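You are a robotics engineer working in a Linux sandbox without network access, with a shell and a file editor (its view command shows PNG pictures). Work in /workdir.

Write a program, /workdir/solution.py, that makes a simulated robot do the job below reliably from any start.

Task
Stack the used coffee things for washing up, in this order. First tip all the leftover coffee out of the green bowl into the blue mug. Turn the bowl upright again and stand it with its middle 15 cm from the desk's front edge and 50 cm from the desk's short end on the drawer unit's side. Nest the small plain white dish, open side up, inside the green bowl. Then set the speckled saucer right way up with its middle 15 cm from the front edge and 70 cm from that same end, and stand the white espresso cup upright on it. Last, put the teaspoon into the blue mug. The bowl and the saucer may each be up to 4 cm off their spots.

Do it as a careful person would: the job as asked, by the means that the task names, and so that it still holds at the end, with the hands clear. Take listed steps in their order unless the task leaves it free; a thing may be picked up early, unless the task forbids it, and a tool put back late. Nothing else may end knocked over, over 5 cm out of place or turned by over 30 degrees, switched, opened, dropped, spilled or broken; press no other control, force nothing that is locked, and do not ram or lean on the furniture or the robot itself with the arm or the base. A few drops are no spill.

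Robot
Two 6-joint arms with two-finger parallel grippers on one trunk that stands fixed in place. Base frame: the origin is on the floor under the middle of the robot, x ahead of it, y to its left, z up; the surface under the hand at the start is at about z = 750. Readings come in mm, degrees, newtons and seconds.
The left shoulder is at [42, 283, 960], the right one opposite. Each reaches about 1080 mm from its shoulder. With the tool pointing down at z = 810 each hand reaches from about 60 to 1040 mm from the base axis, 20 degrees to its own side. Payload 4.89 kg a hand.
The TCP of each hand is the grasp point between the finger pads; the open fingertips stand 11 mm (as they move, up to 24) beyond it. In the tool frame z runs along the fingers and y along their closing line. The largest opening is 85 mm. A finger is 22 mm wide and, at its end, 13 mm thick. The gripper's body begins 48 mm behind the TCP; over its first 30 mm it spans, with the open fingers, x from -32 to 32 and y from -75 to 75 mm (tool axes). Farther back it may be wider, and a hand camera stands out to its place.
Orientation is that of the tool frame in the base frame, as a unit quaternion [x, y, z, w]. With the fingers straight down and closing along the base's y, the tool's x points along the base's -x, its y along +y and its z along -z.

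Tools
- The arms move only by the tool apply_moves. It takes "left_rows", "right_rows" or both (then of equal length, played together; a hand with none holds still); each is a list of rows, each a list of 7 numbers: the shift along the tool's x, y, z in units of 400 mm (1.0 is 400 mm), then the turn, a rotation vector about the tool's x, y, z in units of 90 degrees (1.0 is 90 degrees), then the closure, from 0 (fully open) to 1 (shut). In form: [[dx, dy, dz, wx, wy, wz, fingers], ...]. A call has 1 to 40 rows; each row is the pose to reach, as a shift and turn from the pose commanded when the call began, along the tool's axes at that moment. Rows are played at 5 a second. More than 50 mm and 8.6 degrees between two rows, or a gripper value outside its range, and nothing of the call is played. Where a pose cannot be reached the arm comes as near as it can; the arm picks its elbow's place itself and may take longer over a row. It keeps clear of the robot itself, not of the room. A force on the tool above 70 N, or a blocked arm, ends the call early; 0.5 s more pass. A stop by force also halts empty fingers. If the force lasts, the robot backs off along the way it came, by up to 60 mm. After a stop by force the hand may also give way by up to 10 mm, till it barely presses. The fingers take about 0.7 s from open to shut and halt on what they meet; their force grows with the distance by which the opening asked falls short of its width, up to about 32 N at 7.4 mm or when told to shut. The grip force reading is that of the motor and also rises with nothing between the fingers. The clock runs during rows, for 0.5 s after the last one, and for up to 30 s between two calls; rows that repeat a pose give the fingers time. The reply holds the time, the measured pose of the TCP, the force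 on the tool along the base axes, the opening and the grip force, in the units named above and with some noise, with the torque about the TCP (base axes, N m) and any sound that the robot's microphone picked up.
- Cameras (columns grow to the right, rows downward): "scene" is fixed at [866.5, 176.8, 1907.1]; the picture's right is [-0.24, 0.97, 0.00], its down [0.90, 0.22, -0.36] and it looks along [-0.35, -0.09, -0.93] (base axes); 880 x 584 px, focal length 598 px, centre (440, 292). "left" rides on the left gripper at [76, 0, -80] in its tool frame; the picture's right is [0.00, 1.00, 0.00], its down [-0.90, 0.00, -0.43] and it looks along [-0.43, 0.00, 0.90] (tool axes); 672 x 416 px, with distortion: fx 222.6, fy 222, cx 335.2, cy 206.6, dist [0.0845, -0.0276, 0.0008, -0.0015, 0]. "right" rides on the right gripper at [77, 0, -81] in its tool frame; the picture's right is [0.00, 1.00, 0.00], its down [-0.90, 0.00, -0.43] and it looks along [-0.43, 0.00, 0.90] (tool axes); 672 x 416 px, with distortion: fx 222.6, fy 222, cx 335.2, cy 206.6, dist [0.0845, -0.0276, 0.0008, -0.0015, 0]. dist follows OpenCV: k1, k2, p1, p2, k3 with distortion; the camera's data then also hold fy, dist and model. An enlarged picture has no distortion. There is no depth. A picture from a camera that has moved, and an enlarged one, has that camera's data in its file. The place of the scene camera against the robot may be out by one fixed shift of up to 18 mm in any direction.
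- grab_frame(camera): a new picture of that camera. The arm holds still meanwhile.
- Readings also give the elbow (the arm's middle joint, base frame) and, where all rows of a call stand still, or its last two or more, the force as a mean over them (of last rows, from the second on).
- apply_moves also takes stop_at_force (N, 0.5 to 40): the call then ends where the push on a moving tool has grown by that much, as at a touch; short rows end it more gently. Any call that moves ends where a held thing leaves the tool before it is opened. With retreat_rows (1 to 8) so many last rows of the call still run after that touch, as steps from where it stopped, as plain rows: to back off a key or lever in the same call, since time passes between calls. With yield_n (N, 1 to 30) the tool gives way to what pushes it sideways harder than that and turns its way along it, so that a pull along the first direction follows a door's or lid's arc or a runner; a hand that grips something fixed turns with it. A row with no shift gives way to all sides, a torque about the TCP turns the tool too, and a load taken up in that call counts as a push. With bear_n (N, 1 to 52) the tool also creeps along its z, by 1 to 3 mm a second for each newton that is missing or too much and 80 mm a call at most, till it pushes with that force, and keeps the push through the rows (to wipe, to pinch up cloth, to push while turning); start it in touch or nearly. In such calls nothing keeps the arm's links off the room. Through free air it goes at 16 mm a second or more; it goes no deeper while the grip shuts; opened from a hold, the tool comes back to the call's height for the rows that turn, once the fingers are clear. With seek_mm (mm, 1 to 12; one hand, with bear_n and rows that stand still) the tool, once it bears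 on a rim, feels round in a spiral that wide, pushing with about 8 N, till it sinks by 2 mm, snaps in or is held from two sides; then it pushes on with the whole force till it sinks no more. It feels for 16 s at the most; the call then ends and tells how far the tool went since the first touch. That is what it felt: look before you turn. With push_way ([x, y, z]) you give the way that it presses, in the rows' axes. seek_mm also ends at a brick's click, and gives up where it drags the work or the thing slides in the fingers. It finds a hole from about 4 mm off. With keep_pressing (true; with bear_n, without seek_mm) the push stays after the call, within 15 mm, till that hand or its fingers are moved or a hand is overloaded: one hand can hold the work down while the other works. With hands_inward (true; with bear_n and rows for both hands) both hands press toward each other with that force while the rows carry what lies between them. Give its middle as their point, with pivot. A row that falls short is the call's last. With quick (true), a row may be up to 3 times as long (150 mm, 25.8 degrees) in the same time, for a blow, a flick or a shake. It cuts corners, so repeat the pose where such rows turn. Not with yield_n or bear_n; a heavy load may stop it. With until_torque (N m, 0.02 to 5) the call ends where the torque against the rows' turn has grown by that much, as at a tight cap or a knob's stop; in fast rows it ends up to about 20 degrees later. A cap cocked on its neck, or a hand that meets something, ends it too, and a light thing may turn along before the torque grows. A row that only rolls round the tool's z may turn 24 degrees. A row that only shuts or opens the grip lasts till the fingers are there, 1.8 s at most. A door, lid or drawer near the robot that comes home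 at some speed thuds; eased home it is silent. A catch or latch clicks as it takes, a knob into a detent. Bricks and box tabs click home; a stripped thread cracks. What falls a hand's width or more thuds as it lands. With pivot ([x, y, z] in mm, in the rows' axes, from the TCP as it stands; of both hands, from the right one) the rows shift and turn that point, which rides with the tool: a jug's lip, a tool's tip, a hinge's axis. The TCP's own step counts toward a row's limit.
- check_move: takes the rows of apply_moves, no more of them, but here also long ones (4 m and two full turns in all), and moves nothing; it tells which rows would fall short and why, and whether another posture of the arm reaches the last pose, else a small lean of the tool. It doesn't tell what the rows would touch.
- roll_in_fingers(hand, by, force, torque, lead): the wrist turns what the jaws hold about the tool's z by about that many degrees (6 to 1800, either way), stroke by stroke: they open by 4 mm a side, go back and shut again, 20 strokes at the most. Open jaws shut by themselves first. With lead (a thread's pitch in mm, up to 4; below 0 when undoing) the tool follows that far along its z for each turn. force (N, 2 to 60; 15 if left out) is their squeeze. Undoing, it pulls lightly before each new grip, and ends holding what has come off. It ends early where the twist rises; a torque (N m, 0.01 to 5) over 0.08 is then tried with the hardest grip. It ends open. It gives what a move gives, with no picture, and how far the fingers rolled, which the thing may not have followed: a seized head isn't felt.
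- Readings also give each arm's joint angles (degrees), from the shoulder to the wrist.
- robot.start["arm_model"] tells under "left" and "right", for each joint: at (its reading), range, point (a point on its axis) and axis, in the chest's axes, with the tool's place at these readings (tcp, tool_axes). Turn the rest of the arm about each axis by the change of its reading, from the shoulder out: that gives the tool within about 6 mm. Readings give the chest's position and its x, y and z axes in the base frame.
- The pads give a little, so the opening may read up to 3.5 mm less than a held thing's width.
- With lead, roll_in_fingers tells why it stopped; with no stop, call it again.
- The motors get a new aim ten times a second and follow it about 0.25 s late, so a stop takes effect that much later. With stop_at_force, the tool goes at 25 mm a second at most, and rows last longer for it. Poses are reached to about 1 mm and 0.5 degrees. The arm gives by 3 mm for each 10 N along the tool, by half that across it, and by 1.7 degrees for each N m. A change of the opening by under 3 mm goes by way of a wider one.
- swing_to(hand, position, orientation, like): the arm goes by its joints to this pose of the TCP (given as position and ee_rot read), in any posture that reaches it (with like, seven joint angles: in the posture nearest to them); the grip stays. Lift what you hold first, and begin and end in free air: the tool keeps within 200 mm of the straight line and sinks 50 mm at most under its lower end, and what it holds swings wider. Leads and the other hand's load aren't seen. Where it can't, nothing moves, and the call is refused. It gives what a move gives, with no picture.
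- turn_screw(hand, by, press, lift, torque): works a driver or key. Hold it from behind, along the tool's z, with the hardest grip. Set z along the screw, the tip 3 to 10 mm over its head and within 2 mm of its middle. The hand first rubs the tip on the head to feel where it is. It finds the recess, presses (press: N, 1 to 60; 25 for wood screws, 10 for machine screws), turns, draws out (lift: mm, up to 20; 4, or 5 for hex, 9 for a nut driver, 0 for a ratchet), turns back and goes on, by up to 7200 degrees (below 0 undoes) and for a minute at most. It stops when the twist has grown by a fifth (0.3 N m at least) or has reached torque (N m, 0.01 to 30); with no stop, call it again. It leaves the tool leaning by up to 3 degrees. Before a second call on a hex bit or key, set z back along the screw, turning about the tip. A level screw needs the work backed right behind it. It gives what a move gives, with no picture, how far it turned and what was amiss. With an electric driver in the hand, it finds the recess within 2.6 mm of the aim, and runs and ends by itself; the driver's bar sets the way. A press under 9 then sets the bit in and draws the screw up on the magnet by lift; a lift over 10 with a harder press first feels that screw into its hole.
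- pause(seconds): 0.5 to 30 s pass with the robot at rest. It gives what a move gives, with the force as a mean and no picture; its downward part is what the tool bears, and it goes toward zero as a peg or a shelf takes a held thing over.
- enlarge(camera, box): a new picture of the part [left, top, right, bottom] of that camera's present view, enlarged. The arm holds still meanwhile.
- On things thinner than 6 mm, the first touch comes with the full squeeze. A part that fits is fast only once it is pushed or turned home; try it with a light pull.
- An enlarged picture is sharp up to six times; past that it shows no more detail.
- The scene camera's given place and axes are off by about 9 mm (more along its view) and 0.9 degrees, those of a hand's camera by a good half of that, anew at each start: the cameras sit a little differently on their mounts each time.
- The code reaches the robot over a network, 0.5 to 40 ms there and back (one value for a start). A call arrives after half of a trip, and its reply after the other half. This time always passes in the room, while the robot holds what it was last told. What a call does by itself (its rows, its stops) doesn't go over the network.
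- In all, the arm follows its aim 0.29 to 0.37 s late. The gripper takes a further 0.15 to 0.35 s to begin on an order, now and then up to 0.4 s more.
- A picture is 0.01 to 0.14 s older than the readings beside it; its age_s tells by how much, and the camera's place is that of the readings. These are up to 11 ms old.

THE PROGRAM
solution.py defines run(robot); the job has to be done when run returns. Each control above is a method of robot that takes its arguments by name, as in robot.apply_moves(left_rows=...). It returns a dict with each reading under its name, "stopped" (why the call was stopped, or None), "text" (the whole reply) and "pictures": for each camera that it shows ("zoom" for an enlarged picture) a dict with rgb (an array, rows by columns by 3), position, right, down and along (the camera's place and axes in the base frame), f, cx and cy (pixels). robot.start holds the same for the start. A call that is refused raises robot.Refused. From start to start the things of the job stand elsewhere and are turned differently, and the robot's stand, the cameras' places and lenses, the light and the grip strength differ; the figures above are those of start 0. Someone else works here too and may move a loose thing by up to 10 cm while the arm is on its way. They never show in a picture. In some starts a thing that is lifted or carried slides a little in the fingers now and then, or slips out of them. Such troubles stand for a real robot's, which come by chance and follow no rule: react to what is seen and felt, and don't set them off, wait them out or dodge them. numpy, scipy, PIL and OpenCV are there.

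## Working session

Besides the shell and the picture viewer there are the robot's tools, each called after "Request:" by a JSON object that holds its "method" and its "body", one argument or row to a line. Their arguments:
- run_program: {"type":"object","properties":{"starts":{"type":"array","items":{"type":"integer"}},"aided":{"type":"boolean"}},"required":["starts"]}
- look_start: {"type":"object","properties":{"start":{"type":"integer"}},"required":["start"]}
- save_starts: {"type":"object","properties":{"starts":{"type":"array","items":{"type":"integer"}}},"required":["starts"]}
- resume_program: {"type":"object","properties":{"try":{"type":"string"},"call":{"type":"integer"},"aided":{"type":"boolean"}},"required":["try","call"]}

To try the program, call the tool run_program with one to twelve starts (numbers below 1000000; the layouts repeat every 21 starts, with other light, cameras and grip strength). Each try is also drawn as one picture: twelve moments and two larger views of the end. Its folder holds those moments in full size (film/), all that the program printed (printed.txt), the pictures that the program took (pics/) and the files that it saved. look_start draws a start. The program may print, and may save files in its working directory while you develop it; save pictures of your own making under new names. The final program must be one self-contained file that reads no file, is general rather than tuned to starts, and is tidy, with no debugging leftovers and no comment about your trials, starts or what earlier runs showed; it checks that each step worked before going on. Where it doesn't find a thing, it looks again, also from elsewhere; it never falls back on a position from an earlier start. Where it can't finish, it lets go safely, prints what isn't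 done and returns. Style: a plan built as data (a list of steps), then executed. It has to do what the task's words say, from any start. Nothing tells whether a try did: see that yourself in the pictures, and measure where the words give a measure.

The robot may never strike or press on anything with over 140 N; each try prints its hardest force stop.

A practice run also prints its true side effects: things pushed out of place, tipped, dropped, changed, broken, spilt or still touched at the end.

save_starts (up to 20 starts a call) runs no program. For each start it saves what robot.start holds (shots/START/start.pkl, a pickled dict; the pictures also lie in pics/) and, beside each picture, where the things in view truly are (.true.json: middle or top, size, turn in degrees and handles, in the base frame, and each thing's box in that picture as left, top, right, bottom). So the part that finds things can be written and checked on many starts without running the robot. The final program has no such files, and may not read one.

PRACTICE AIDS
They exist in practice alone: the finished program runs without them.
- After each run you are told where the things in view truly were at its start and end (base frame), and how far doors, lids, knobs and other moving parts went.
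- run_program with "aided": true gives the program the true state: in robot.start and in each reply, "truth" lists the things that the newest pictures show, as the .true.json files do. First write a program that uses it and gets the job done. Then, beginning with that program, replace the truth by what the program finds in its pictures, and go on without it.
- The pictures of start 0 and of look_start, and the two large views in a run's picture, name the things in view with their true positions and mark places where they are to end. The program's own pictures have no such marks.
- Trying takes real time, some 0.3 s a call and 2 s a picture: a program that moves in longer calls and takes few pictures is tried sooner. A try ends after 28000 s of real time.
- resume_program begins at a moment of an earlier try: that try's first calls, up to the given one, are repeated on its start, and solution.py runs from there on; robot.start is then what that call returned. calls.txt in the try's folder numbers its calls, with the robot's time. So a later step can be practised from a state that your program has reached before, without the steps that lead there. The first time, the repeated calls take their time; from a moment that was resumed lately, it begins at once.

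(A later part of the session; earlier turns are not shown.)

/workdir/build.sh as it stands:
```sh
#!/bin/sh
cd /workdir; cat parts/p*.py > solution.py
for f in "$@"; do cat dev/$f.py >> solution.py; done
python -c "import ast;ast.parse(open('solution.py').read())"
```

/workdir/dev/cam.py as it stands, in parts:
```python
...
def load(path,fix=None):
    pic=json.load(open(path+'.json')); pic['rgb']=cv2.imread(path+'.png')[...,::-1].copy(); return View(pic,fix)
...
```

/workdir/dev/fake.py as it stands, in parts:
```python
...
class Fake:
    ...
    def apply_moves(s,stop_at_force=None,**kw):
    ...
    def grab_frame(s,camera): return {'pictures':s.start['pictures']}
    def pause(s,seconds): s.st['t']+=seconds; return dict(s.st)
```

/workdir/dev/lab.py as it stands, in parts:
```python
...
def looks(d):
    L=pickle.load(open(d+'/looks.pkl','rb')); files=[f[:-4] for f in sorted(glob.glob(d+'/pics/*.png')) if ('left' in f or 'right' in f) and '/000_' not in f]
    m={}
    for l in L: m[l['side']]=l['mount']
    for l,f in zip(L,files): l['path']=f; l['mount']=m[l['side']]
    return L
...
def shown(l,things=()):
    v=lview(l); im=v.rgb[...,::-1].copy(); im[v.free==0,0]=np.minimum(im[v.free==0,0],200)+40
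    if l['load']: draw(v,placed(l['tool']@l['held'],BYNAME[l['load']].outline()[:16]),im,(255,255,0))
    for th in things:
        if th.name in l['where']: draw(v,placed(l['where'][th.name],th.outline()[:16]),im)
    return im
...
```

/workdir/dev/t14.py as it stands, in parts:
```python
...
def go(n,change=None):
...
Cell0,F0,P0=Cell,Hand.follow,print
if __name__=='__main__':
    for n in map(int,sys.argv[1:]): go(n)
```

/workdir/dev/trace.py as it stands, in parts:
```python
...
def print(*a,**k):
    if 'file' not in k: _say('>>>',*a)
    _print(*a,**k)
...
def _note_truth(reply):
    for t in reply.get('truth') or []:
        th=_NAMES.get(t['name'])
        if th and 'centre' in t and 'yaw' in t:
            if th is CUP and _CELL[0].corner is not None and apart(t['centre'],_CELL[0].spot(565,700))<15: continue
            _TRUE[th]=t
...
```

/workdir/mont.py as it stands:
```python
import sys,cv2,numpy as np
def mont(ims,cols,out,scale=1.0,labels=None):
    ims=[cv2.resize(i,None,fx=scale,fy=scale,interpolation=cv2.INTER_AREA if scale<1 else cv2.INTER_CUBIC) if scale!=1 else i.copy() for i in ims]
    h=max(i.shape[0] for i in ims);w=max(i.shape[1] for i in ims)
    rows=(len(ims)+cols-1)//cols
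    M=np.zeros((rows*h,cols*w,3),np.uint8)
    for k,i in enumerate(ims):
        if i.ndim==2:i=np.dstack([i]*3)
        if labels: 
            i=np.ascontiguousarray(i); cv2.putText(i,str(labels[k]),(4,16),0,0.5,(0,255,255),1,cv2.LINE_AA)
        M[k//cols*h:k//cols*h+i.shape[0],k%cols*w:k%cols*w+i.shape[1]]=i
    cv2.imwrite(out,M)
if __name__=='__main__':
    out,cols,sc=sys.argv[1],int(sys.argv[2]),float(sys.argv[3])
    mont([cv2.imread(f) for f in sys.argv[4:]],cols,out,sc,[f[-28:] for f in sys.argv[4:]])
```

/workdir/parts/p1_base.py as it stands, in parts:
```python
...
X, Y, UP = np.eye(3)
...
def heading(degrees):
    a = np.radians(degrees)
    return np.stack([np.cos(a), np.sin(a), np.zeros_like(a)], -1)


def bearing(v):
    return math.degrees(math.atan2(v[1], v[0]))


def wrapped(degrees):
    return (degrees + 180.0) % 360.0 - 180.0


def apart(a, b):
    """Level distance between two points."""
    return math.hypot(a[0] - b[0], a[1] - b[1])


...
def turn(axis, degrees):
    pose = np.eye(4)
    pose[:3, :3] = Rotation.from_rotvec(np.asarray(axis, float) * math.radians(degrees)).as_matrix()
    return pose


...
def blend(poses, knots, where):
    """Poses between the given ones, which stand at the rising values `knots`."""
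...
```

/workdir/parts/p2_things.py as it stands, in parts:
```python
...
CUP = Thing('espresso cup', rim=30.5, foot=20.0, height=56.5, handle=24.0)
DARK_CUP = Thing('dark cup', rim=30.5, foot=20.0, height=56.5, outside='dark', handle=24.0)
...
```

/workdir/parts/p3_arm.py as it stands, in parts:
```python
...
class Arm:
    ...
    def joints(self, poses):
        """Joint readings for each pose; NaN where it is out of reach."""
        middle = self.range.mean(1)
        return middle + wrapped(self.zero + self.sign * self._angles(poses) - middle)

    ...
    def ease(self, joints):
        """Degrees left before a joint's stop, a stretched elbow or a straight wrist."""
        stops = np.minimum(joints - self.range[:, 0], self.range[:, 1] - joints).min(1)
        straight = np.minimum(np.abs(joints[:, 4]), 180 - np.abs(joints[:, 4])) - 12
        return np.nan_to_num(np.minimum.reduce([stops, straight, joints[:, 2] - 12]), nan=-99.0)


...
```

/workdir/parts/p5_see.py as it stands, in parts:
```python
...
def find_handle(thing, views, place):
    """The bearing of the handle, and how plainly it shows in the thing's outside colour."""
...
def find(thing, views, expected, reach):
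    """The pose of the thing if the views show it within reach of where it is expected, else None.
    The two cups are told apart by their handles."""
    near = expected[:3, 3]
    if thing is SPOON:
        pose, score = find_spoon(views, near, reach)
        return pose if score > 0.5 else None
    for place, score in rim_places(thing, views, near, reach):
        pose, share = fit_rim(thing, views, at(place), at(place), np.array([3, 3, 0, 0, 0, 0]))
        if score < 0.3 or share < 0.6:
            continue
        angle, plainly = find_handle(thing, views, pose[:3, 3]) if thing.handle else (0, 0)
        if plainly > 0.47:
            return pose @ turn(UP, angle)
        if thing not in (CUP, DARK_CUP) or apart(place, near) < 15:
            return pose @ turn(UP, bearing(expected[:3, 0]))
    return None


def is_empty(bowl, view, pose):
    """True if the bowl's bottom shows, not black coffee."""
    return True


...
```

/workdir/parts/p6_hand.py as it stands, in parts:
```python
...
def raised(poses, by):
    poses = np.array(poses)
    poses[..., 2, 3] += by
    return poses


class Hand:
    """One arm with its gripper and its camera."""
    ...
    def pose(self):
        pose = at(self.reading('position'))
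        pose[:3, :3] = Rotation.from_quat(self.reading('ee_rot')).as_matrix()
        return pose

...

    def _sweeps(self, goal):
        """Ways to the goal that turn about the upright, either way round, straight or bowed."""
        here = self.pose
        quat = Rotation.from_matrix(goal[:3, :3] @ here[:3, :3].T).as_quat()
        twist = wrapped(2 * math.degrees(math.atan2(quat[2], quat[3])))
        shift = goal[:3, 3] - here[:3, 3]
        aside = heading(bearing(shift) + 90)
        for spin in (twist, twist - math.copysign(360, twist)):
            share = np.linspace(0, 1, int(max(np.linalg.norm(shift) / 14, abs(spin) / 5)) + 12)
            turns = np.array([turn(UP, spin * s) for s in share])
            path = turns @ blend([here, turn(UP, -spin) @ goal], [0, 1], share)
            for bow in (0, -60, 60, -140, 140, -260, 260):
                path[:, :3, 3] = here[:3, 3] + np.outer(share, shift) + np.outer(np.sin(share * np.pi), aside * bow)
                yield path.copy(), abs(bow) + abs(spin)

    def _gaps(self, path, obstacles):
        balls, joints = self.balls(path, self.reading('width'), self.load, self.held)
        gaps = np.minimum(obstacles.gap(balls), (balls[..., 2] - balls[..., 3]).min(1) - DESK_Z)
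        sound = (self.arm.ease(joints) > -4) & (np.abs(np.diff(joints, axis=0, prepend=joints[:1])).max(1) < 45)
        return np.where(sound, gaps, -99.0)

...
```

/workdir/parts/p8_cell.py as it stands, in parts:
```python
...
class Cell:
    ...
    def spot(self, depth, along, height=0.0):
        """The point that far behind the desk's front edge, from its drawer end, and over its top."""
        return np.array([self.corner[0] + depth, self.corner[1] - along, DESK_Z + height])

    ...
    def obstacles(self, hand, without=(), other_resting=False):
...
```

View /workdir/v/a.png

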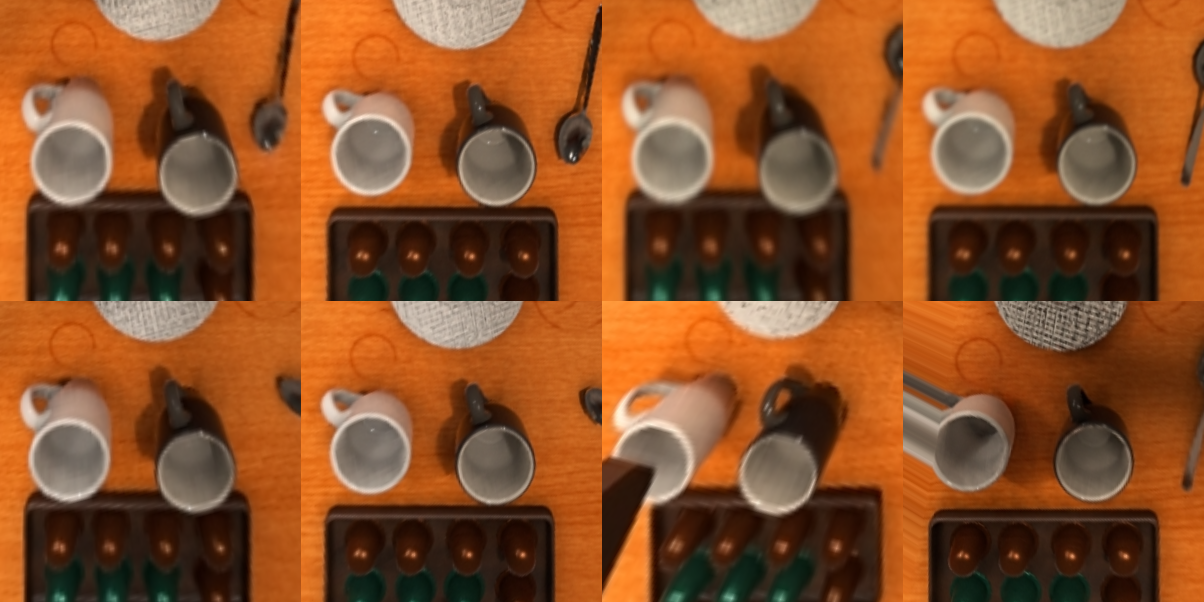

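```bash
cd /workdir; python - <<'EOF'
p='parts/p5_see.py'; s=open(p).read()
old=s[s.index("        if score < 0.3 or share < 0.6:"):s.index("def is_empty")]
new='''        if score < 0.3 or share < 0.65:
            continue
        if thing in (CUP, DARK_CUP) and apart(place, near) > 15:
            if (find_handle(CUP, views, pose[:3, 3])[1] > 0.47) != (thing is CUP):
                continue
        angle, plainly = find_handle(thing, views, pose[:3, 3]) if thing.handle else (0, 0)
        return pose @ turn(UP, angle if plainly > (0.25 if thing is DARK_CUP else 0.47) else bearing(expected[:3, 0]))
    return None


'''
s=s.replace(old,new); open(p,'w').write(s)
p='dev/trace.py'; s=open(p).read()
s=s.replace("_CELL[0].spot(565,700))<15","_CELL[0].spot(568,700))<20")
s=s.replace("if th is CUP and _CELL[0].corner is not None and","if th is CUP and _CELL[0].corner is not None and")
open(p,'w').write(s)
EOF
python - <<'EOF'
import pickle
L=pickle.load(open('/workdir/runs/012_start4/looks.pkl','rb'))
for l in L[1:8]: print([(t['name'],t.get('centre')) for t in l['truth'] if 'cup' in t['name']])
print(L[7]['truth'][:3])
EOF
./build.sh trace; python dev/t14.py 4 0
```

```text
[('espresso cup', [910.0, -150.0, 778.0])]
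[('espresso cup', [910.0, -150.0, 778.0]), ('espresso cup', [915.0, -50.0, 778.0])]
[('espresso cup', [910.0, -150.0, 778.0]), ('espresso cup', [915.0, -50.0, 778.0])]
[('espresso cup', [910.0, -150.0, 778.0])]
[('espresso cup', [910.0, -150.0, 778.0]), ('espresso cup', [915.0, -50.0, 778.0])]
[('espresso cup', [910.0, -150.0, 778.0]), ('espresso cup', [915.0, -50.0, 778.0])]
[('espresso cup', [910.0, -150.0, 778.0]), ('espresso cup', [915.0, -50.0, 778.0])]
[{'name': 'slop bowl', 'centre': [670.0, 55.0, 779.0], 'size': [122.0, 119.0, 58.0], 'yaw': -90.0, 'tilt': 0, 'foot_top_z': [750.0, 808.0]}, {'name': 'mug', 'centre': [490.0, -270.0, 797.0], 'size': [116.0, 78.0, 95.0], 'yaw': -75.0, 'tilt': 0, 'foot_top_z': [750.0, 845.0], 'handles': [[504.0, -322.0, 805.0]]}, {'name': 'side desk top', 'top': [550.0, 100.0, 750.0], 'size': [960.0, 340.0], 'yaw': -90.0}]
4 159s 74calls cpu 17 bowl:r0/345 dish:l1/120 saucer:l1/195 cup:r1/180 teaspoon:r24/0 put the teaspoon into the blue mug: the right hand finds no clear way put the teaspoon into the blue mug: the right hand finds no clear way put the teaspoon into the blue mug: the right hand finds no clear way NOT DONE: put the teaspoon into the blue mug
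0 162s 73calls cpu 7 bowl:r0/165 dish:l1/120 saucer:l1/195 cup:r2/0 teaspoon:r10/0
```

```bash
cd /workdir; cat > dev/t17.py <<'EOF'
import sys
exec(open('/workdir/dev/t14.py').read().replace("if __name__=='__main__'","if 0"))
R0=Hand.route
def route(s,goal):
    r=R0(s,goal)
    if r is None:
        P0('no route',s.side,s.load and s.load.name,s.pose[:3,3].round(),goal[:3,3].round(),s.arm.joints(s.pose[None]).round(),s.arm.joints(goal[None]).round())
        ob=s.cell.obstacles(s)
        for path,det in s._sweeps(goal):
            P0(round(det),np.array([s._gaps(raised(path,l),ob) for l in (0,50,160)]).max(0)[::3].round().astype(int), s.arm.ease(s.arm.joints(path))[::3].round().astype(int).min())
        sys.exit()
    return r
Hand.route=route
go(int(sys.argv[1]))
EOF
python dev/t17.py 4
```

```text
no route right teaspoon [922.  48. 802.] [ 483. -251.  946.] [[  25.   75.   29.  129.  107. -147.]] [[-2. 52. 71. 24. 78. -2.]]
177 [ 92 134 155 -99 180 179 167 161 159 162 167 173 165 146 132 124 125] -4
237 [ 92 131 161 177 191 193 178 174 172 171 172 176 179 165 146 134 129] -4
237 [ 92 137 150 -99 170 165 151 144 143 148 158 161 142 128 118 115 121] -3
317 [ 92 129 150 159 183 193 184 171 169 177 177 180 187 179 166 146 134] -1
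317 [ 92 141 145 154 132 103  83  74  76  86 102 123 115 104 100 103 116] 0
437 [ 92 129 131 153 -99 166 160 160 164 171 176 175 179 186 187 167 142] -5
437 [ 92 138 143 112  61  27  17  18  30  36  51  47  42  59  75  85 108] -1
183 [ 92 116 140 165 181 194 199  95 101 -99 -99 -99  26  80 157 130 116] -99
243 [ 92 112 134 158 183 184 174  92  47 -99 -99 -99  66  94 166 147 122] -99
243 [ 92 121 150 159 169 176 173 180 106 -99 -99 -99 -99  71 148 114 111] -99
323 [ 92 108 130 155 167 150  99 -99 -99 -99 -99 -99  44  84 179 169 129] -99
323 [ 92 128 146 152 154 121 101 106 104 -99 -99 -99 -99 -99  50  93 104] -99
443 [ 92 106 135 151 107  90 -99 -99 -99 -99 -99 -99 -99  76 193 177 141] -99
443 [ 92 139 140 143  90  39   7  14  23 -99 -99 -99 -99 -99  -1  65  94] -99
```

```bash
cd /workdir; python - <<'EOF'
p='parts/p6_hand.py'; s=open(p).read()
old=s[s.index("    def _sweeps"):s.index("    def _gaps")]
new='''    def _sweeps(self, goal):
        """Ways to the goal, each with its cost.  They turn about the upright either way round,
        evenly, late or early, and go straight or bowed."""
        here = self.pose
        quat = Rotation.from_matrix(goal[:3, :3] @ here[:3, :3].T).as_quat()
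        twist = wrapped(2 * math.degrees(math.atan2(quat[2], quat[3])))
        shift = goal[:3, 3] - here[:3, 3]
        aside = heading(bearing(shift) + 90)
        for lag, spin in itertools.product((0, 1, -1), (twist, twist - math.copysign(360, twist))):
            share = np.linspace(0, 1, int(max(np.linalg.norm(shift) / 14, abs(spin) / 5) * (1 + abs(lag))) + 12)
            turned = share - lag * share * (1 - share)
            path = np.array([turn(UP, spin * s) for s in turned]) @ blend([here, turn(UP, -spin) @ goal], [0, 1], turned)
            moved = share + lag * share * (1 - share)
            for bow in (0, -60, 60, -140, 140, -260, 260):
                path[:, :3, 3] = here[:3, 3] + np.outer(moved, shift) + np.outer(np.sin(moved * np.pi), aside * bow)
                yield path.copy(), abs(bow) + abs(spin) + 150 * abs(lag)

'''
s=s.replace(old,new); open(p,'w').write(s)
EOF
./build.sh trace; (python dev/t14.py 0 1 2 3 4 5 6 7 8 9 10 > v/1.txt & python dev/t14.py 11 12 13 14 15 16 17 18 19 20 > v/2.txt; wait); cat v/1.txt v/2.txt | cut -c1-200
```

```text
0 162s 73calls cpu 12 bowl:r0/165 dish:l1/120 saucer:l1/195 cup:r2/0 teaspoon:r10/0
1 173s 76calls cpu 23 bowl:r3/60 dish:l1/135 saucer:l1/195 cup:r1/180 teaspoon:l18/0
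2 163s 73calls cpu 9 bowl:r3/120 dish:l1/120 saucer:l0/285 cup:r1/225 teaspoon:r48/0
3 161s 73calls cpu 11 bowl:r3/45 dish:l1/165 saucer:l0/285 cup:r1/180 teaspoon:r0/0
4 167s 74calls cpu 21 bowl:r0/345 dish:l1/120 saucer:l1/195 cup:r1/180 teaspoon:r24/0
5 170s 74calls cpu 10 bowl:r0/75 dish:l1/135 saucer:l0/285 cup:r1/180 teaspoon:l15/0
6 163s 73calls cpu 12 bowl:r3/330 dish:l3/165 saucer:l0/285 cup:r0/180 teaspoon:r0/0
7 166s 74calls cpu 11 bowl:r0/75 dish:l2/330 saucer:l0/285 cup:r1/0 teaspoon:l43/0
8 167s 74calls cpu 12 bowl:r3/330 dish:l2/330 saucer:l0/285 cup:r1/180 teaspoon:l13/0
9 167s 74calls cpu 19 bowl:r0/345 dish:l1/120 saucer:l0/285 cup:r1/135 teaspoon:l13/0
10 160s 73calls cpu 13 bowl:r0/345 dish:l1/120 saucer:l1/195 cup:r1/180 teaspoon:r1/0
11 164s 73calls cpu 10 bowl:r3/330 dish:l1/120 saucer:l0/285 cup:r1/180 teaspoon:r0/0
12 169s 75calls cpu 11 bowl:r3/60 dish:l1/120 saucer:l1/195 cup:r1/180 teaspoon:l0/0
13 162s 73calls cpu 11 bowl:r0/270 dish:l1/135 saucer:l1/195 cup:r0/180 teaspoon:r18/0
14 163s 74calls cpu 9 bowl:r3/330 dish:l1/120 saucer:l1/195 cup:r1/180 teaspoon:r48/0
15 165s 74calls cpu 11 bowl:r3/330 dish:l1/120 saucer:l1/195 cup:r1/180 teaspoon:l0/0
16 167s 74calls cpu 11 bowl:r3/30 dish:l1/135 saucer:l1/195 cup:r0/180 teaspoon:l45/0
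17 162s 73calls cpu 11 bowl:r3/315 dish:l3/15 saucer:l0/285 cup:r1/135 teaspoon:r1/0
18 163s 73calls cpu 12 bowl:r3/45 dish:l3/240 saucer:l0/285 cup:r1/180 teaspoon:r1/0
19 168s 74calls cpu 13 bowl:r0/30 dish:l1/120 saucer:l0/285 cup:r1/180 teaspoon:r18/0
20 161s 73calls cpu 12 bowl:r0/345 dish:l1/120 saucer:l0/285 cup:r1/180 teaspoon:r1/0
```

Request:
{"method": "run_program", "body": {
  "starts": [4],
  "aided": true
}}

```text
start 4: the program ran to its end; ended at 183 s after 73 calls; force stops 0; side effects: none; picture: runs/013_start4/film.png
truly, at the start (base frame, mm): slop bowl middle [670.0, 55.0, 779.0], turned -90.0 degrees; mug middle [490.0, -270.0, 797.0], turned -75.0 degrees; side desk top top [550.0, 100.0, 750.0], turned -90.0 degrees; sugar dish middle [885.0, 210.0, 765.0], turned -90.0 degrees; saucer middle [795.0, -75.0, 758.0], turned -90.0 degrees; espresso cup middle [910.0, -150.0, 778.0], turned -130.0 degrees; teaspoon middle [916.0, 49.0, 757.0], turned 168.0 degrees
truly, at the end (base frame, mm): slop bowl middle [500.0, 151.0, 779.0], turned -73.0 degrees; mug middle [490.0, -270.0, 797.0], turned -75.0 degrees; side desk top top [550.0, 100.0, 750.0], turned -90.0 degrees; sugar dish middle [863.0, 197.0, 766.0], turned -94.0 degrees; saucer middle [795.0, -75.0, 758.0], turned -90.0 degrees; espresso cup middle [910.0, -150.0, 778.0], turned -130.0 degrees; teaspoon middle [916.0, 49.0, 757.0], turned 168.0 degrees; a tuning key middle [469.0, -649.0, 773.0], turned to -0.0 degrees (shut 0.0, open 540.0); e tuning key middle [458.0, -701.0, 773.0], turned to -0.0 degrees (shut 0.0, open 540.0); d tuning key middle [556.0, -638.0, 773.0], turned to 0.0 degrees (shut 0.0, open 540.0); g tuning key middle [569.0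, -693.0, 773.0], turned to 0.0 degrees (shut 0.0, open 540.0)
truly, parts that move: tuner power button slides from 0 (shut) to 2 (open) mm: -0 at the start, -0 to -0 on the way, -0 at the end; bass c piano key slides from 0 (shut) to 6 (open) mm: -0 at the start, -0 to -0 on the way, -0 at the end; bass d piano key slides from 0 (shut) to 6 (open) mm: -0 at the start, -0 to -0 on the way, -0 at the end; bass e piano key slides from 0 (shut) to 6 (open) mm: -0 at the start, -0 to -0 on the way, -0 at the end; bass f piano key slides from 0 (shut) to 6 (open) mm: -0 at the start, -0 to -0 on the way, -0 at the end; bass c sharp piano key slides from 0 (shut) to 6 (open) mm: -0 at the start, -0 to -0 on the way, -0 at the end; a tuning key turns from 0 (shut) to 540 (open) degrees: -0 at the start, -0 to -0 on the way, -0 at the end; d tuning key turns from 0 (shut) to 540 (open) degrees: 0 at the start, 0 to 0 on the way, 0 at the end
done: tip the coffee out of the green bowl into the blue mug
done: stand the green bowl 15 cm from the front edge and 50 cm from the end
stand the white dish in the green bowl: the white dish is not in the fingers
stand the white dish in the green bowl: the white dish is not in the fingers
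stand the white dish in the green bowl: the white dish is not in the fingers
NOT DONE: stand the white dish in the green bowl
NOT DONE: stand the saucer 15 cm from the front edge and 70 cm from the end
NOT DONE: stand the espresso cup in the saucer
NOT DONE: put the teaspoon into the blue mug
```

```bash
cd /workdir; sed -n '22,200p' runs/013_start4/trace.txt | cut -c1-170
```

```text
  29.2 grip green bowl right # 0 spin 285.0 0.9s
  57.0     l apply 12 [390.0, 350.0, 1100.0] w 85.3 ff 0.1 F [-0.4, 0.5, 1.3] 
  61.6     r apply 19 [689.0, -16.0, 925.0] w 34.4 ff 0.1 F [-0.1, -0.8, -0.1] 
  61.6 find green bowl look 7 0.1s ([669.5, 53.8, 750.0], 0) err [-0.5, -1.2] yaw 90 tilt 0
  63.7     r apply 6 [687.0, -9.0, 844.0] w 34.4 ff 0.0 F [0.1, 0.0, 0.4] 
  66.2     r apply 7 [685.0, -3.0, 802.0] w 34.4 ff 0.1 F [-1.3, 0.7, -0.2] 
  67.6     r apply 1 [684.0, -3.0, 802.0] w 2.7 ff 19.0 F [0.4, -0.1, 0.1] 
  69.3     r apply 5 [685.0, -3.0, 826.0] w 2.7 ff 19.4 F [0.0, 0.4, -1.4] 
  69.3 hold green bowl look 8 off [-2.1, -1.0, 2.9] tilt 2.2 err [-0.4, 0.2, 0.3] tilt 2.0 true 2
  75.4     r apply 24 [443.0, -411.0, 913.0] w 2.7 ff 19.1 F [0.2, -1.3, -0.7] 
  78.2     r apply 11 [456.0, -365.0, 972.0] w 2.7 ff 19.3 F [0.4, -0.5, -0.9] 
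  78.2 hold green bowl look 9 off [-1.4, -1.2, 3.6] tilt 1.0 err [0.2, 1.7, 0.5] tilt 41.0 true 40
  78.2 find blue mug look 10 0.1s ([484.3, -252.0, 750.0], -75) err [-0.8, -0.4] yaw 0 tilt 0
  80.7     r apply 8 [469.0, -319.0, 965.0] w 2.7 ff 19.2 F [0.0, 0.5, -0.9] 
  88.8     r apply 37 [494.0, -225.0, 964.0] w 2.7 ff 18.9 F [-0.2, -0.3, -0.6] 
  91.8     r pause 0 [494.0, -225.0, 964.0] w 2.7 ff 19.7 F [0.4, 0.0, 0.1] 
  95.2     r apply 14 [469.0, -319.0, 965.0] w 2.7 ff 18.8 F [-0.1, 0.3, -1.5] 
  98.5     r apply 13 [443.0, -410.0, 912.0] w 2.7 ff 19.0 F [-0.4, -0.3, -0.4] 
  98.5 hold green bowl look 11 off [-2.0, -1.6, 2.7] tilt 2.0 err [-0.4, 1.3, -0.1] tilt 0.9 true 1
  98.5 >>> done: tip the coffee out of the green bowl into the blue mug
 105.1     r apply 26 [532.0, 101.0, 830.0] w 2.7 ff 19.3 F [-0.2, 0.2, -0.8] 
 105.1 hold green bowl look 12 off [-2.3, -1.8, 3.6] tilt 2.4 err [-0.9, -0.3, 1.0] tilt 0.5 true 1
 106.1     r apply 1 [530.0, 102.0, 830.0] w 2.7 ff 18.8 F [0.3, -0.3, -0.5] 
 108.3     r apply 7 [530.0, 102.0, 802.0] w 2.7 ff 19.4 F [0.6, -1.3, 0.0] stopped in row 7 (right hand): the force on the tool changed by as much as was asked; the comm
 109.7     r apply 1 [530.0, 102.0, 802.0] w 34.0 ff 0.1 F [-0.2, 1.5, -0.2] 
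 111.8     r apply 7 [534.0, 97.0, 844.0] w 34.0 ff 0.2 F [0.0, 0.3, 0.2] 
 113.7     r apply 6 [536.0, 93.0, 923.0] w 34.0 ff 0.0 F [0.5, -0.4, -0.2] 
 115.5     r apply 5 [484.0, 137.0, 949.0] w 34.0 ff 0.0 F [0.3, -0.4, -0.7] 
 115.5 find green bowl look 13 0.1s ([498.0, 150.3, 750.0], -60) err [-2.0, -0.7] yaw 13 tilt 0
 115.5 >>> done: stand the green bowl 15 cm from the front edge and 50 cm from the end
 115.5 grip white dish left # 1 spin 30.0 0.3s
 121.2     r apply 21 [330.0, -561.0, 1120.0] w 34.0 ff 0.2 F [0.2, 0.0, -1.2] 
 126.2     l apply 18 [869.0, 200.0, 894.0] w 44.4 ff 0.0 F [0.2, -0.1, 0.5] 
 126.2 find white dish look 14 0.1s ([884.0, 209.0, 750.0], 0) err [-1.0, -1.0] yaw 90 tilt 0
 128.3     l apply 6 [880.0, 207.0, 817.0] w 44.4 ff 0.1 F [0.4, 0.4, 0.7] 
 130.5     l apply 6 [880.0, 207.0, 782.0] w 44.4 ff 0.0 F [-0.3, -0.7, 0.4] 
 136.2     l apply 1 [880.0, 206.0, 782.0] w 88.9 ff 0.0 F [-0.3, 0.0, 1.9] 
 136.2 >>> stand the white dish in the green bowl: the white dish is not in the fingers
 137.2     l pause 0 [880.0, 206.0, 782.0] w 88.9 ff 0.1 F [0.1, -0.5, 0.4] 
 138.8     l apply 1 [880.0, 206.0, 782.0] w 44.3 ff 0.0 F [-1.2, 0.8, -0.3] 
 142.1     l apply 13 [879.0, 206.0, 880.0] w 44.9 ff 0.0 F [0.6, -0.3, -0.1] 
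 143.1 grip white dish left # 1 spin 0.0 0.3s
 145.4     l apply 6 [871.0, 200.0, 895.0] w 44.7 ff 0.1 F [0.1, 0.3, -0.1] 
 145.4 find white dish look 15 0.1s ([877.4, 204.6, 750.0], 30) err [-1.6, -1.4] yaw 125 tilt 0
 147.4     l apply 6 [873.0, 203.0, 817.0] w 44.7 ff 0.0 F [0.6, 0.0, -0.2] 
 149.7     l apply 6 [873.0, 202.0, 781.0] w 44.7 ff 0.1 F [0.7, 0.1, -0.7] 
 151.2     l apply 1 [873.0, 202.0, 782.0] w 89.1 ff 0.0 F [-0.5, 0.2, 0.0] 
 151.2 >>> stand the white dish in the green bowl: the white dish is not in the fingers
 152.2     l pause 0 [873.0, 202.0, 782.0] w 89.1 ff 0.0 F [0.1, 0.6, 1.2] 
 153.8     l apply 1 [873.0, 202.0, 781.0] w 44.0 ff 0.0 F [-0.6, 0.0, 0.3] 
 157.3     l apply 14 [874.0, 202.0, 880.0] w 44.0 ff 0.1 F [-0.3, -0.5, 0.4] 
 158.3 grip white dish left # 1 spin 0.0 0.4s
 160.7     l apply 6 [863.0, 197.0, 896.0] w 44.0 ff 0.1 F [-1.0, -0.6, -0.2] 
 160.7 find white dish look 16 0.1s ([869.3, 199.6, 750.0], 30) err [-1.7, -1.4] yaw 126 tilt 0
 162.8     l apply 6 [865.0, 198.0, 816.0] w 44.0 ff 0.1 F [0.7, 0.0, 0.3] 
 165.0     l apply 6 [865.0, 196.0, 781.0] w 44.0 ff 0.0 F [-0.5, -0.5, 0.3] 
 170.7     l apply 1 [865.0, 196.0, 781.0] w 89.0 ff 0.0 F [-0.3, -0.3, -0.7] 
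 170.7 >>> stand the white dish in the green bowl: the white dish is not in the fingers
 171.7     l pause 0 [865.0, 196.0, 781.0] w 89.0 ff 0.0 F [0.2, -0.2, 0.3] 
 173.5     l apply 1 [865.0, 196.0, 781.0] w 43.8 ff 0.1 F [-0.5, -0.3, 0.5] 
 176.8     l apply 13 [865.0, 196.0, 880.0] w 43.8 ff 0.0 F [0.7, -0.2, -0.5] 
 182.8     l apply 17 [391.0, 350.0, 1100.0] w 43.8 ff 0.1 F [0.1, -0.3, -0.9] 
 182.8 >>> NOT DONE: stand the white dish in the green bowl
 182.8 >>> NOT DONE: stand the saucer 15 cm from the front edge and 70 cm from the end
 182.8 >>> NOT DONE: stand the espresso cup in the saucer
 182.8 >>> NOT DONE: put the teaspoon into the blue mug
```

View /workdir/runs/013_start4/film.png

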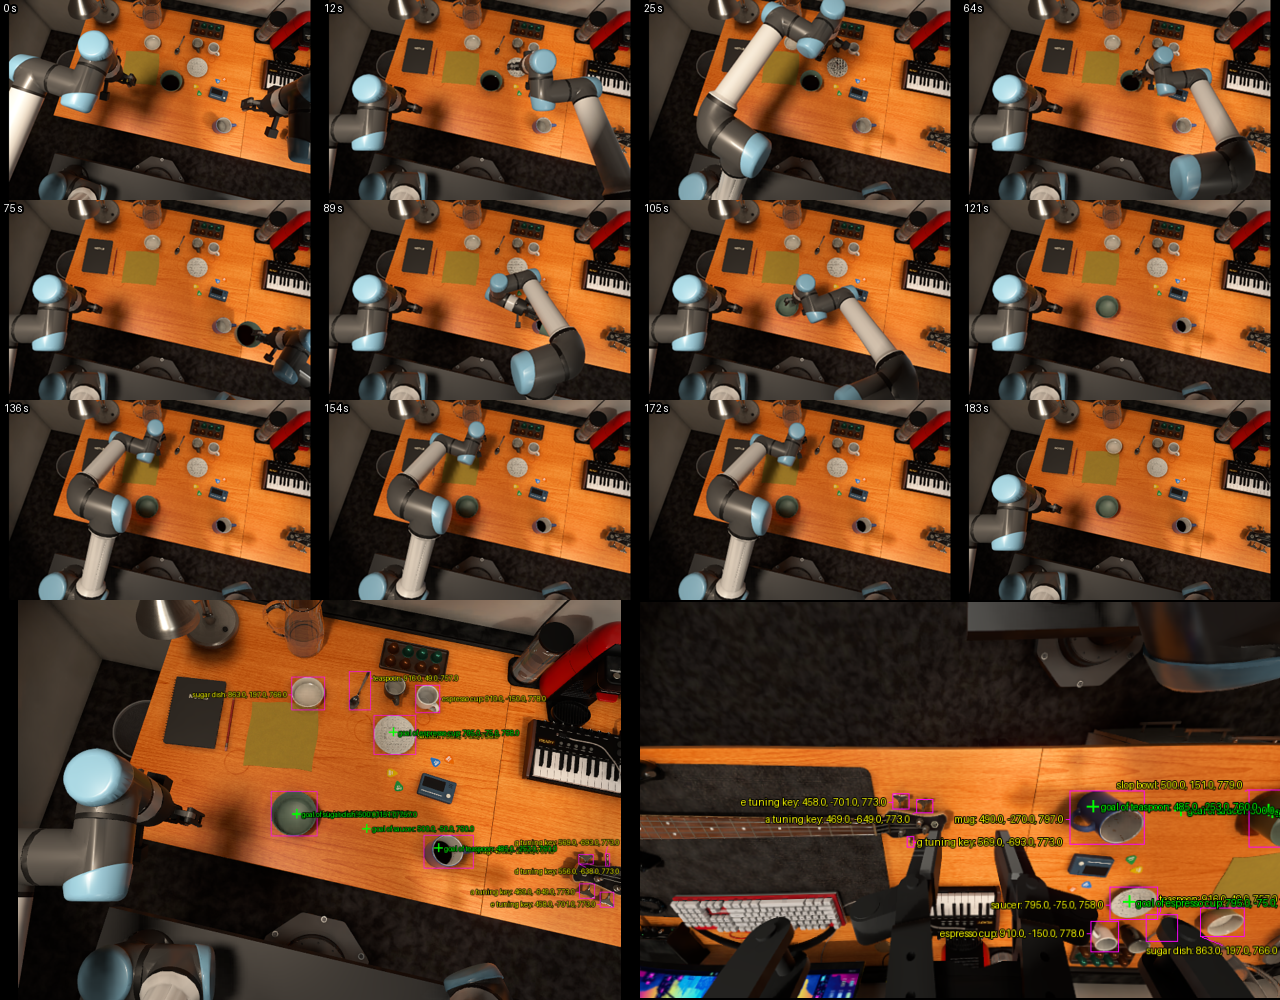

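```bash
cd /workdir; grep -n "" runs/013_start4/calls.txt | sed -n '44,56p' | cut -c1-150; cat > dev/e7.py <<'EOF'
import numpy as np
from scipy.spatial.transform import Rotation as R
def run(robot):
    st=dict(robot.start)
    def mv(d,op,n=1,**k):
        Q=R.from_quat(st['left_ee_rot']); v=Q.inv().apply(d)/400
        r=robot.apply_moves(left_rows=[[*(v*(i+1)/n),0,0,0,1-op/85] for i in range(n)],**k); st.update(r)
        print(d,op,np.round(r['left_position']),'w',r['left_width'],r['left_finger_force'],r['left_wrist_force'],(r['stopped'] or '')[:40])
    def tr():
        r=robot.grab_frame(camera='left'); print([(t['centre'],t['tilt']) for t in r['truth'] if 'dish' in t['name']])
    mv([0,0,3],44)
    for op in (62,68,74,85):
        mv([0,0,0],op); mv([0,0,20],op,4); r=robot.pause(seconds=1); print(r['left_wrist_force']); tr(); mv([0,0,-20],op,4)
EOF
cp dev/e7.py solution.py
```

```text
44:44 115.5 s grab_frame
45:45 121.2 s apply_moves
46:46 126.2 s apply_moves
47:47 126.2 s grab_frame
48:48 128.3 s apply_moves
49:49 130.5 s apply_moves
50:50 136.2 s apply_moves
51:51 137.2 s pause
52:52 138.8 s apply_moves
53:53 142.1 s apply_moves
54:54 143.1 s pause
55:55 145.4 s apply_moves
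56:56 145.4 s grab_frame
```

Request:
{"method": "resume_program", "body": {
  "try": "runs/013_start4",
  "call": 49,
  "aided": true
}}

```text
start 4: the program ran to its end; ended at 156 s after 21 calls; force stops 0; side effects: sugar dish is still touched; picture: runs/014_start4/film.png
truly, at the start (base frame, mm): slop bowl middle [670.0, 55.0, 779.0], turned -90.0 degrees; mug middle [490.0, -270.0, 797.0], turned -75.0 degrees; side desk top top [550.0, 100.0, 750.0], turned -90.0 degrees; sugar dish middle [885.0, 210.0, 765.0], turned -90.0 degrees; saucer middle [795.0, -75.0, 758.0], turned -90.0 degrees; espresso cup middle [910.0, -150.0, 778.0], turned -130.0 degrees; teaspoon middle [916.0, 49.0, 757.0], turned 168.0 degrees
truly, at the end (base frame, mm): slop bowl middle [500.0, 151.0, 779.0], turned -73.0 degrees; mug middle [490.0, -270.0, 797.0], turned -75.0 degrees; side desk top top [550.0, 100.0, 750.0], turned -90.0 degrees; sugar dish middle [877.0, 209.0, 766.0], turned -97.0 degrees; saucer middle [795.0, -75.0, 758.0], turned -90.0 degrees; espresso cup middle [910.0, -150.0, 778.0], turned -130.0 degrees; teaspoon middle [916.0, 49.0, 757.0], turned 168.0 degrees; cleaning cloth middle [728.0, 243.0, 751.0]; water jug middle [1030.0, 270.0, 855.0], turned 110.0 degrees; pencil middle [730.0, 400.0, 754.0], turned 7.0 degrees; espresso cup middle [915.0, -50.0, 778.0], turned -160.0 degrees; dark roast coffee capsule middle [1028.0, -22.0, 767.0], turned -90.0 degrees; dark roast coffee capsule middle [1072.0, -23.0, 767.0], turned -90.0 degrees; dark roast coffee capsule middle [1028.0, -67.0, 767.0], turned -90.0 degrees; desk lamp switch middle [1016.0, 489.0, 772.0], slid to -0.0 (shut 0.0, open 2.0); notebook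 middle [740.0, 510.0, 756.0], turned -84.0 degrees
truly, parts that move: tuner power button slides from 0 (shut) to 2 (open) mm: -0 at the start, -0 to -0 on the way, -0 at the end; a tuning key turns from 0 (shut) to 540 (open) degrees: -0 at the start, -0 to -0 on the way, -0 at the end; e tuning key turns from 0 (shut) to 540 (open) degrees: -0 at the start, -0 to -0 on the way, -0 at the end; d tuning key turns from 0 (shut) to 540 (open) degrees: 0 at the start, 0 to 0 on the way, 0 at the end; g tuning key turns from 0 (shut) to 540 (open) degrees: 0 at the start, 0 to 0 on the way, 0 at the end; bass c piano key slides from 0 (shut) to 6 (open) mm: -0 at the start, -0 to -0 on the way, -0 at the end; bass d piano key slides from 0 (shut) to 6 (open) mm: -0 at the start, -0 to -0 on the way, -0 at the end; bass e piano key slides from 0 (shut) to 6 (open) mm: -0 at the start, -0 to -0 on the way, -0 at the end
[0, 0, 3] 44 [880. 206. 785.] w 44.3 0.0 [-0.1, 0.0, 0.6] 
[0, 0, 0] 62 [880. 207. 784.] w 62.4 0.0 [-1.1, -0.2, -0.1] 
[0, 0, 20] 62 [880. 206. 805.] w 62.4 0.0 [0.4, 0.3, -1.1] 
[-0.6, 0.8, -1.4]
[([885.0, 209.0, 786.0], 2)]
[0, 0, -20] 62 [880. 206. 785.] w 62.4 0.1 [-0.5, 0.0, -0.9] 
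[0, 0, 0] 68 [880. 207. 784.] w 68.5 0.1 [-0.4, 0.0, -0.4] 
[0, 0, 20] 68 [880. 207. 805.] w 68.5 0.1 [0.4, 0.1, -1.3] 
[0.0, -0.4, -0.9]
[([884.0, 209.0, 787.0], 4)]
[0, 0, -20] 68 [880. 207. 785.] w 68.5 0.1 [0.0, -0.5, -0.5] 
[0, 0, 0] 74 [880. 206. 785.] w 76.2 0.2 [0.9, -1.2, 0.4] 
[0, 0, 20] 74 [879. 207. 805.] w 75.6 0.1 [-0.1, -0.2, -1.7] 
[0.5, 1.3, -1.3]
[([878.0, 210.0, 782.0], 4)]
[0, 0, -20] 74 [880. 207. 787.] w 75.9 0.0 [0.8, 0.8, 3.4] 
[0, 0, 0] 85 [880. 207. 788.] w 87.7 0.0 [0.3, -0.3, -0.6] 
[0, 0, 20] 85 [880. 207. 805.] w 87.7 0.1 [0.1, 0.7, -1.2] 
[-0.6, -0.1, -0.4]
[([877.0, 208.0, 783.0], 2)]
[0, 0, -20] 85 [880. 207. 787.] w 87.7 0.0 [-0.6, -0.1, 3.2]
```

```bash
cd /workdir; python - <<'EOF'
exec(open('/workdir/dev/lab.py').read())
L=looks('runs/013_start4')
ims=[shown(L[i]) for i in (8,11,13,10)]+[cv2.imread(f) for f in sorted(glob.glob('runs/014_start4/pics/*left.png'))[-4:-2]]
mont(ims,3,'v/a.png',0.75)
EOF
```

```text
(no output)
```

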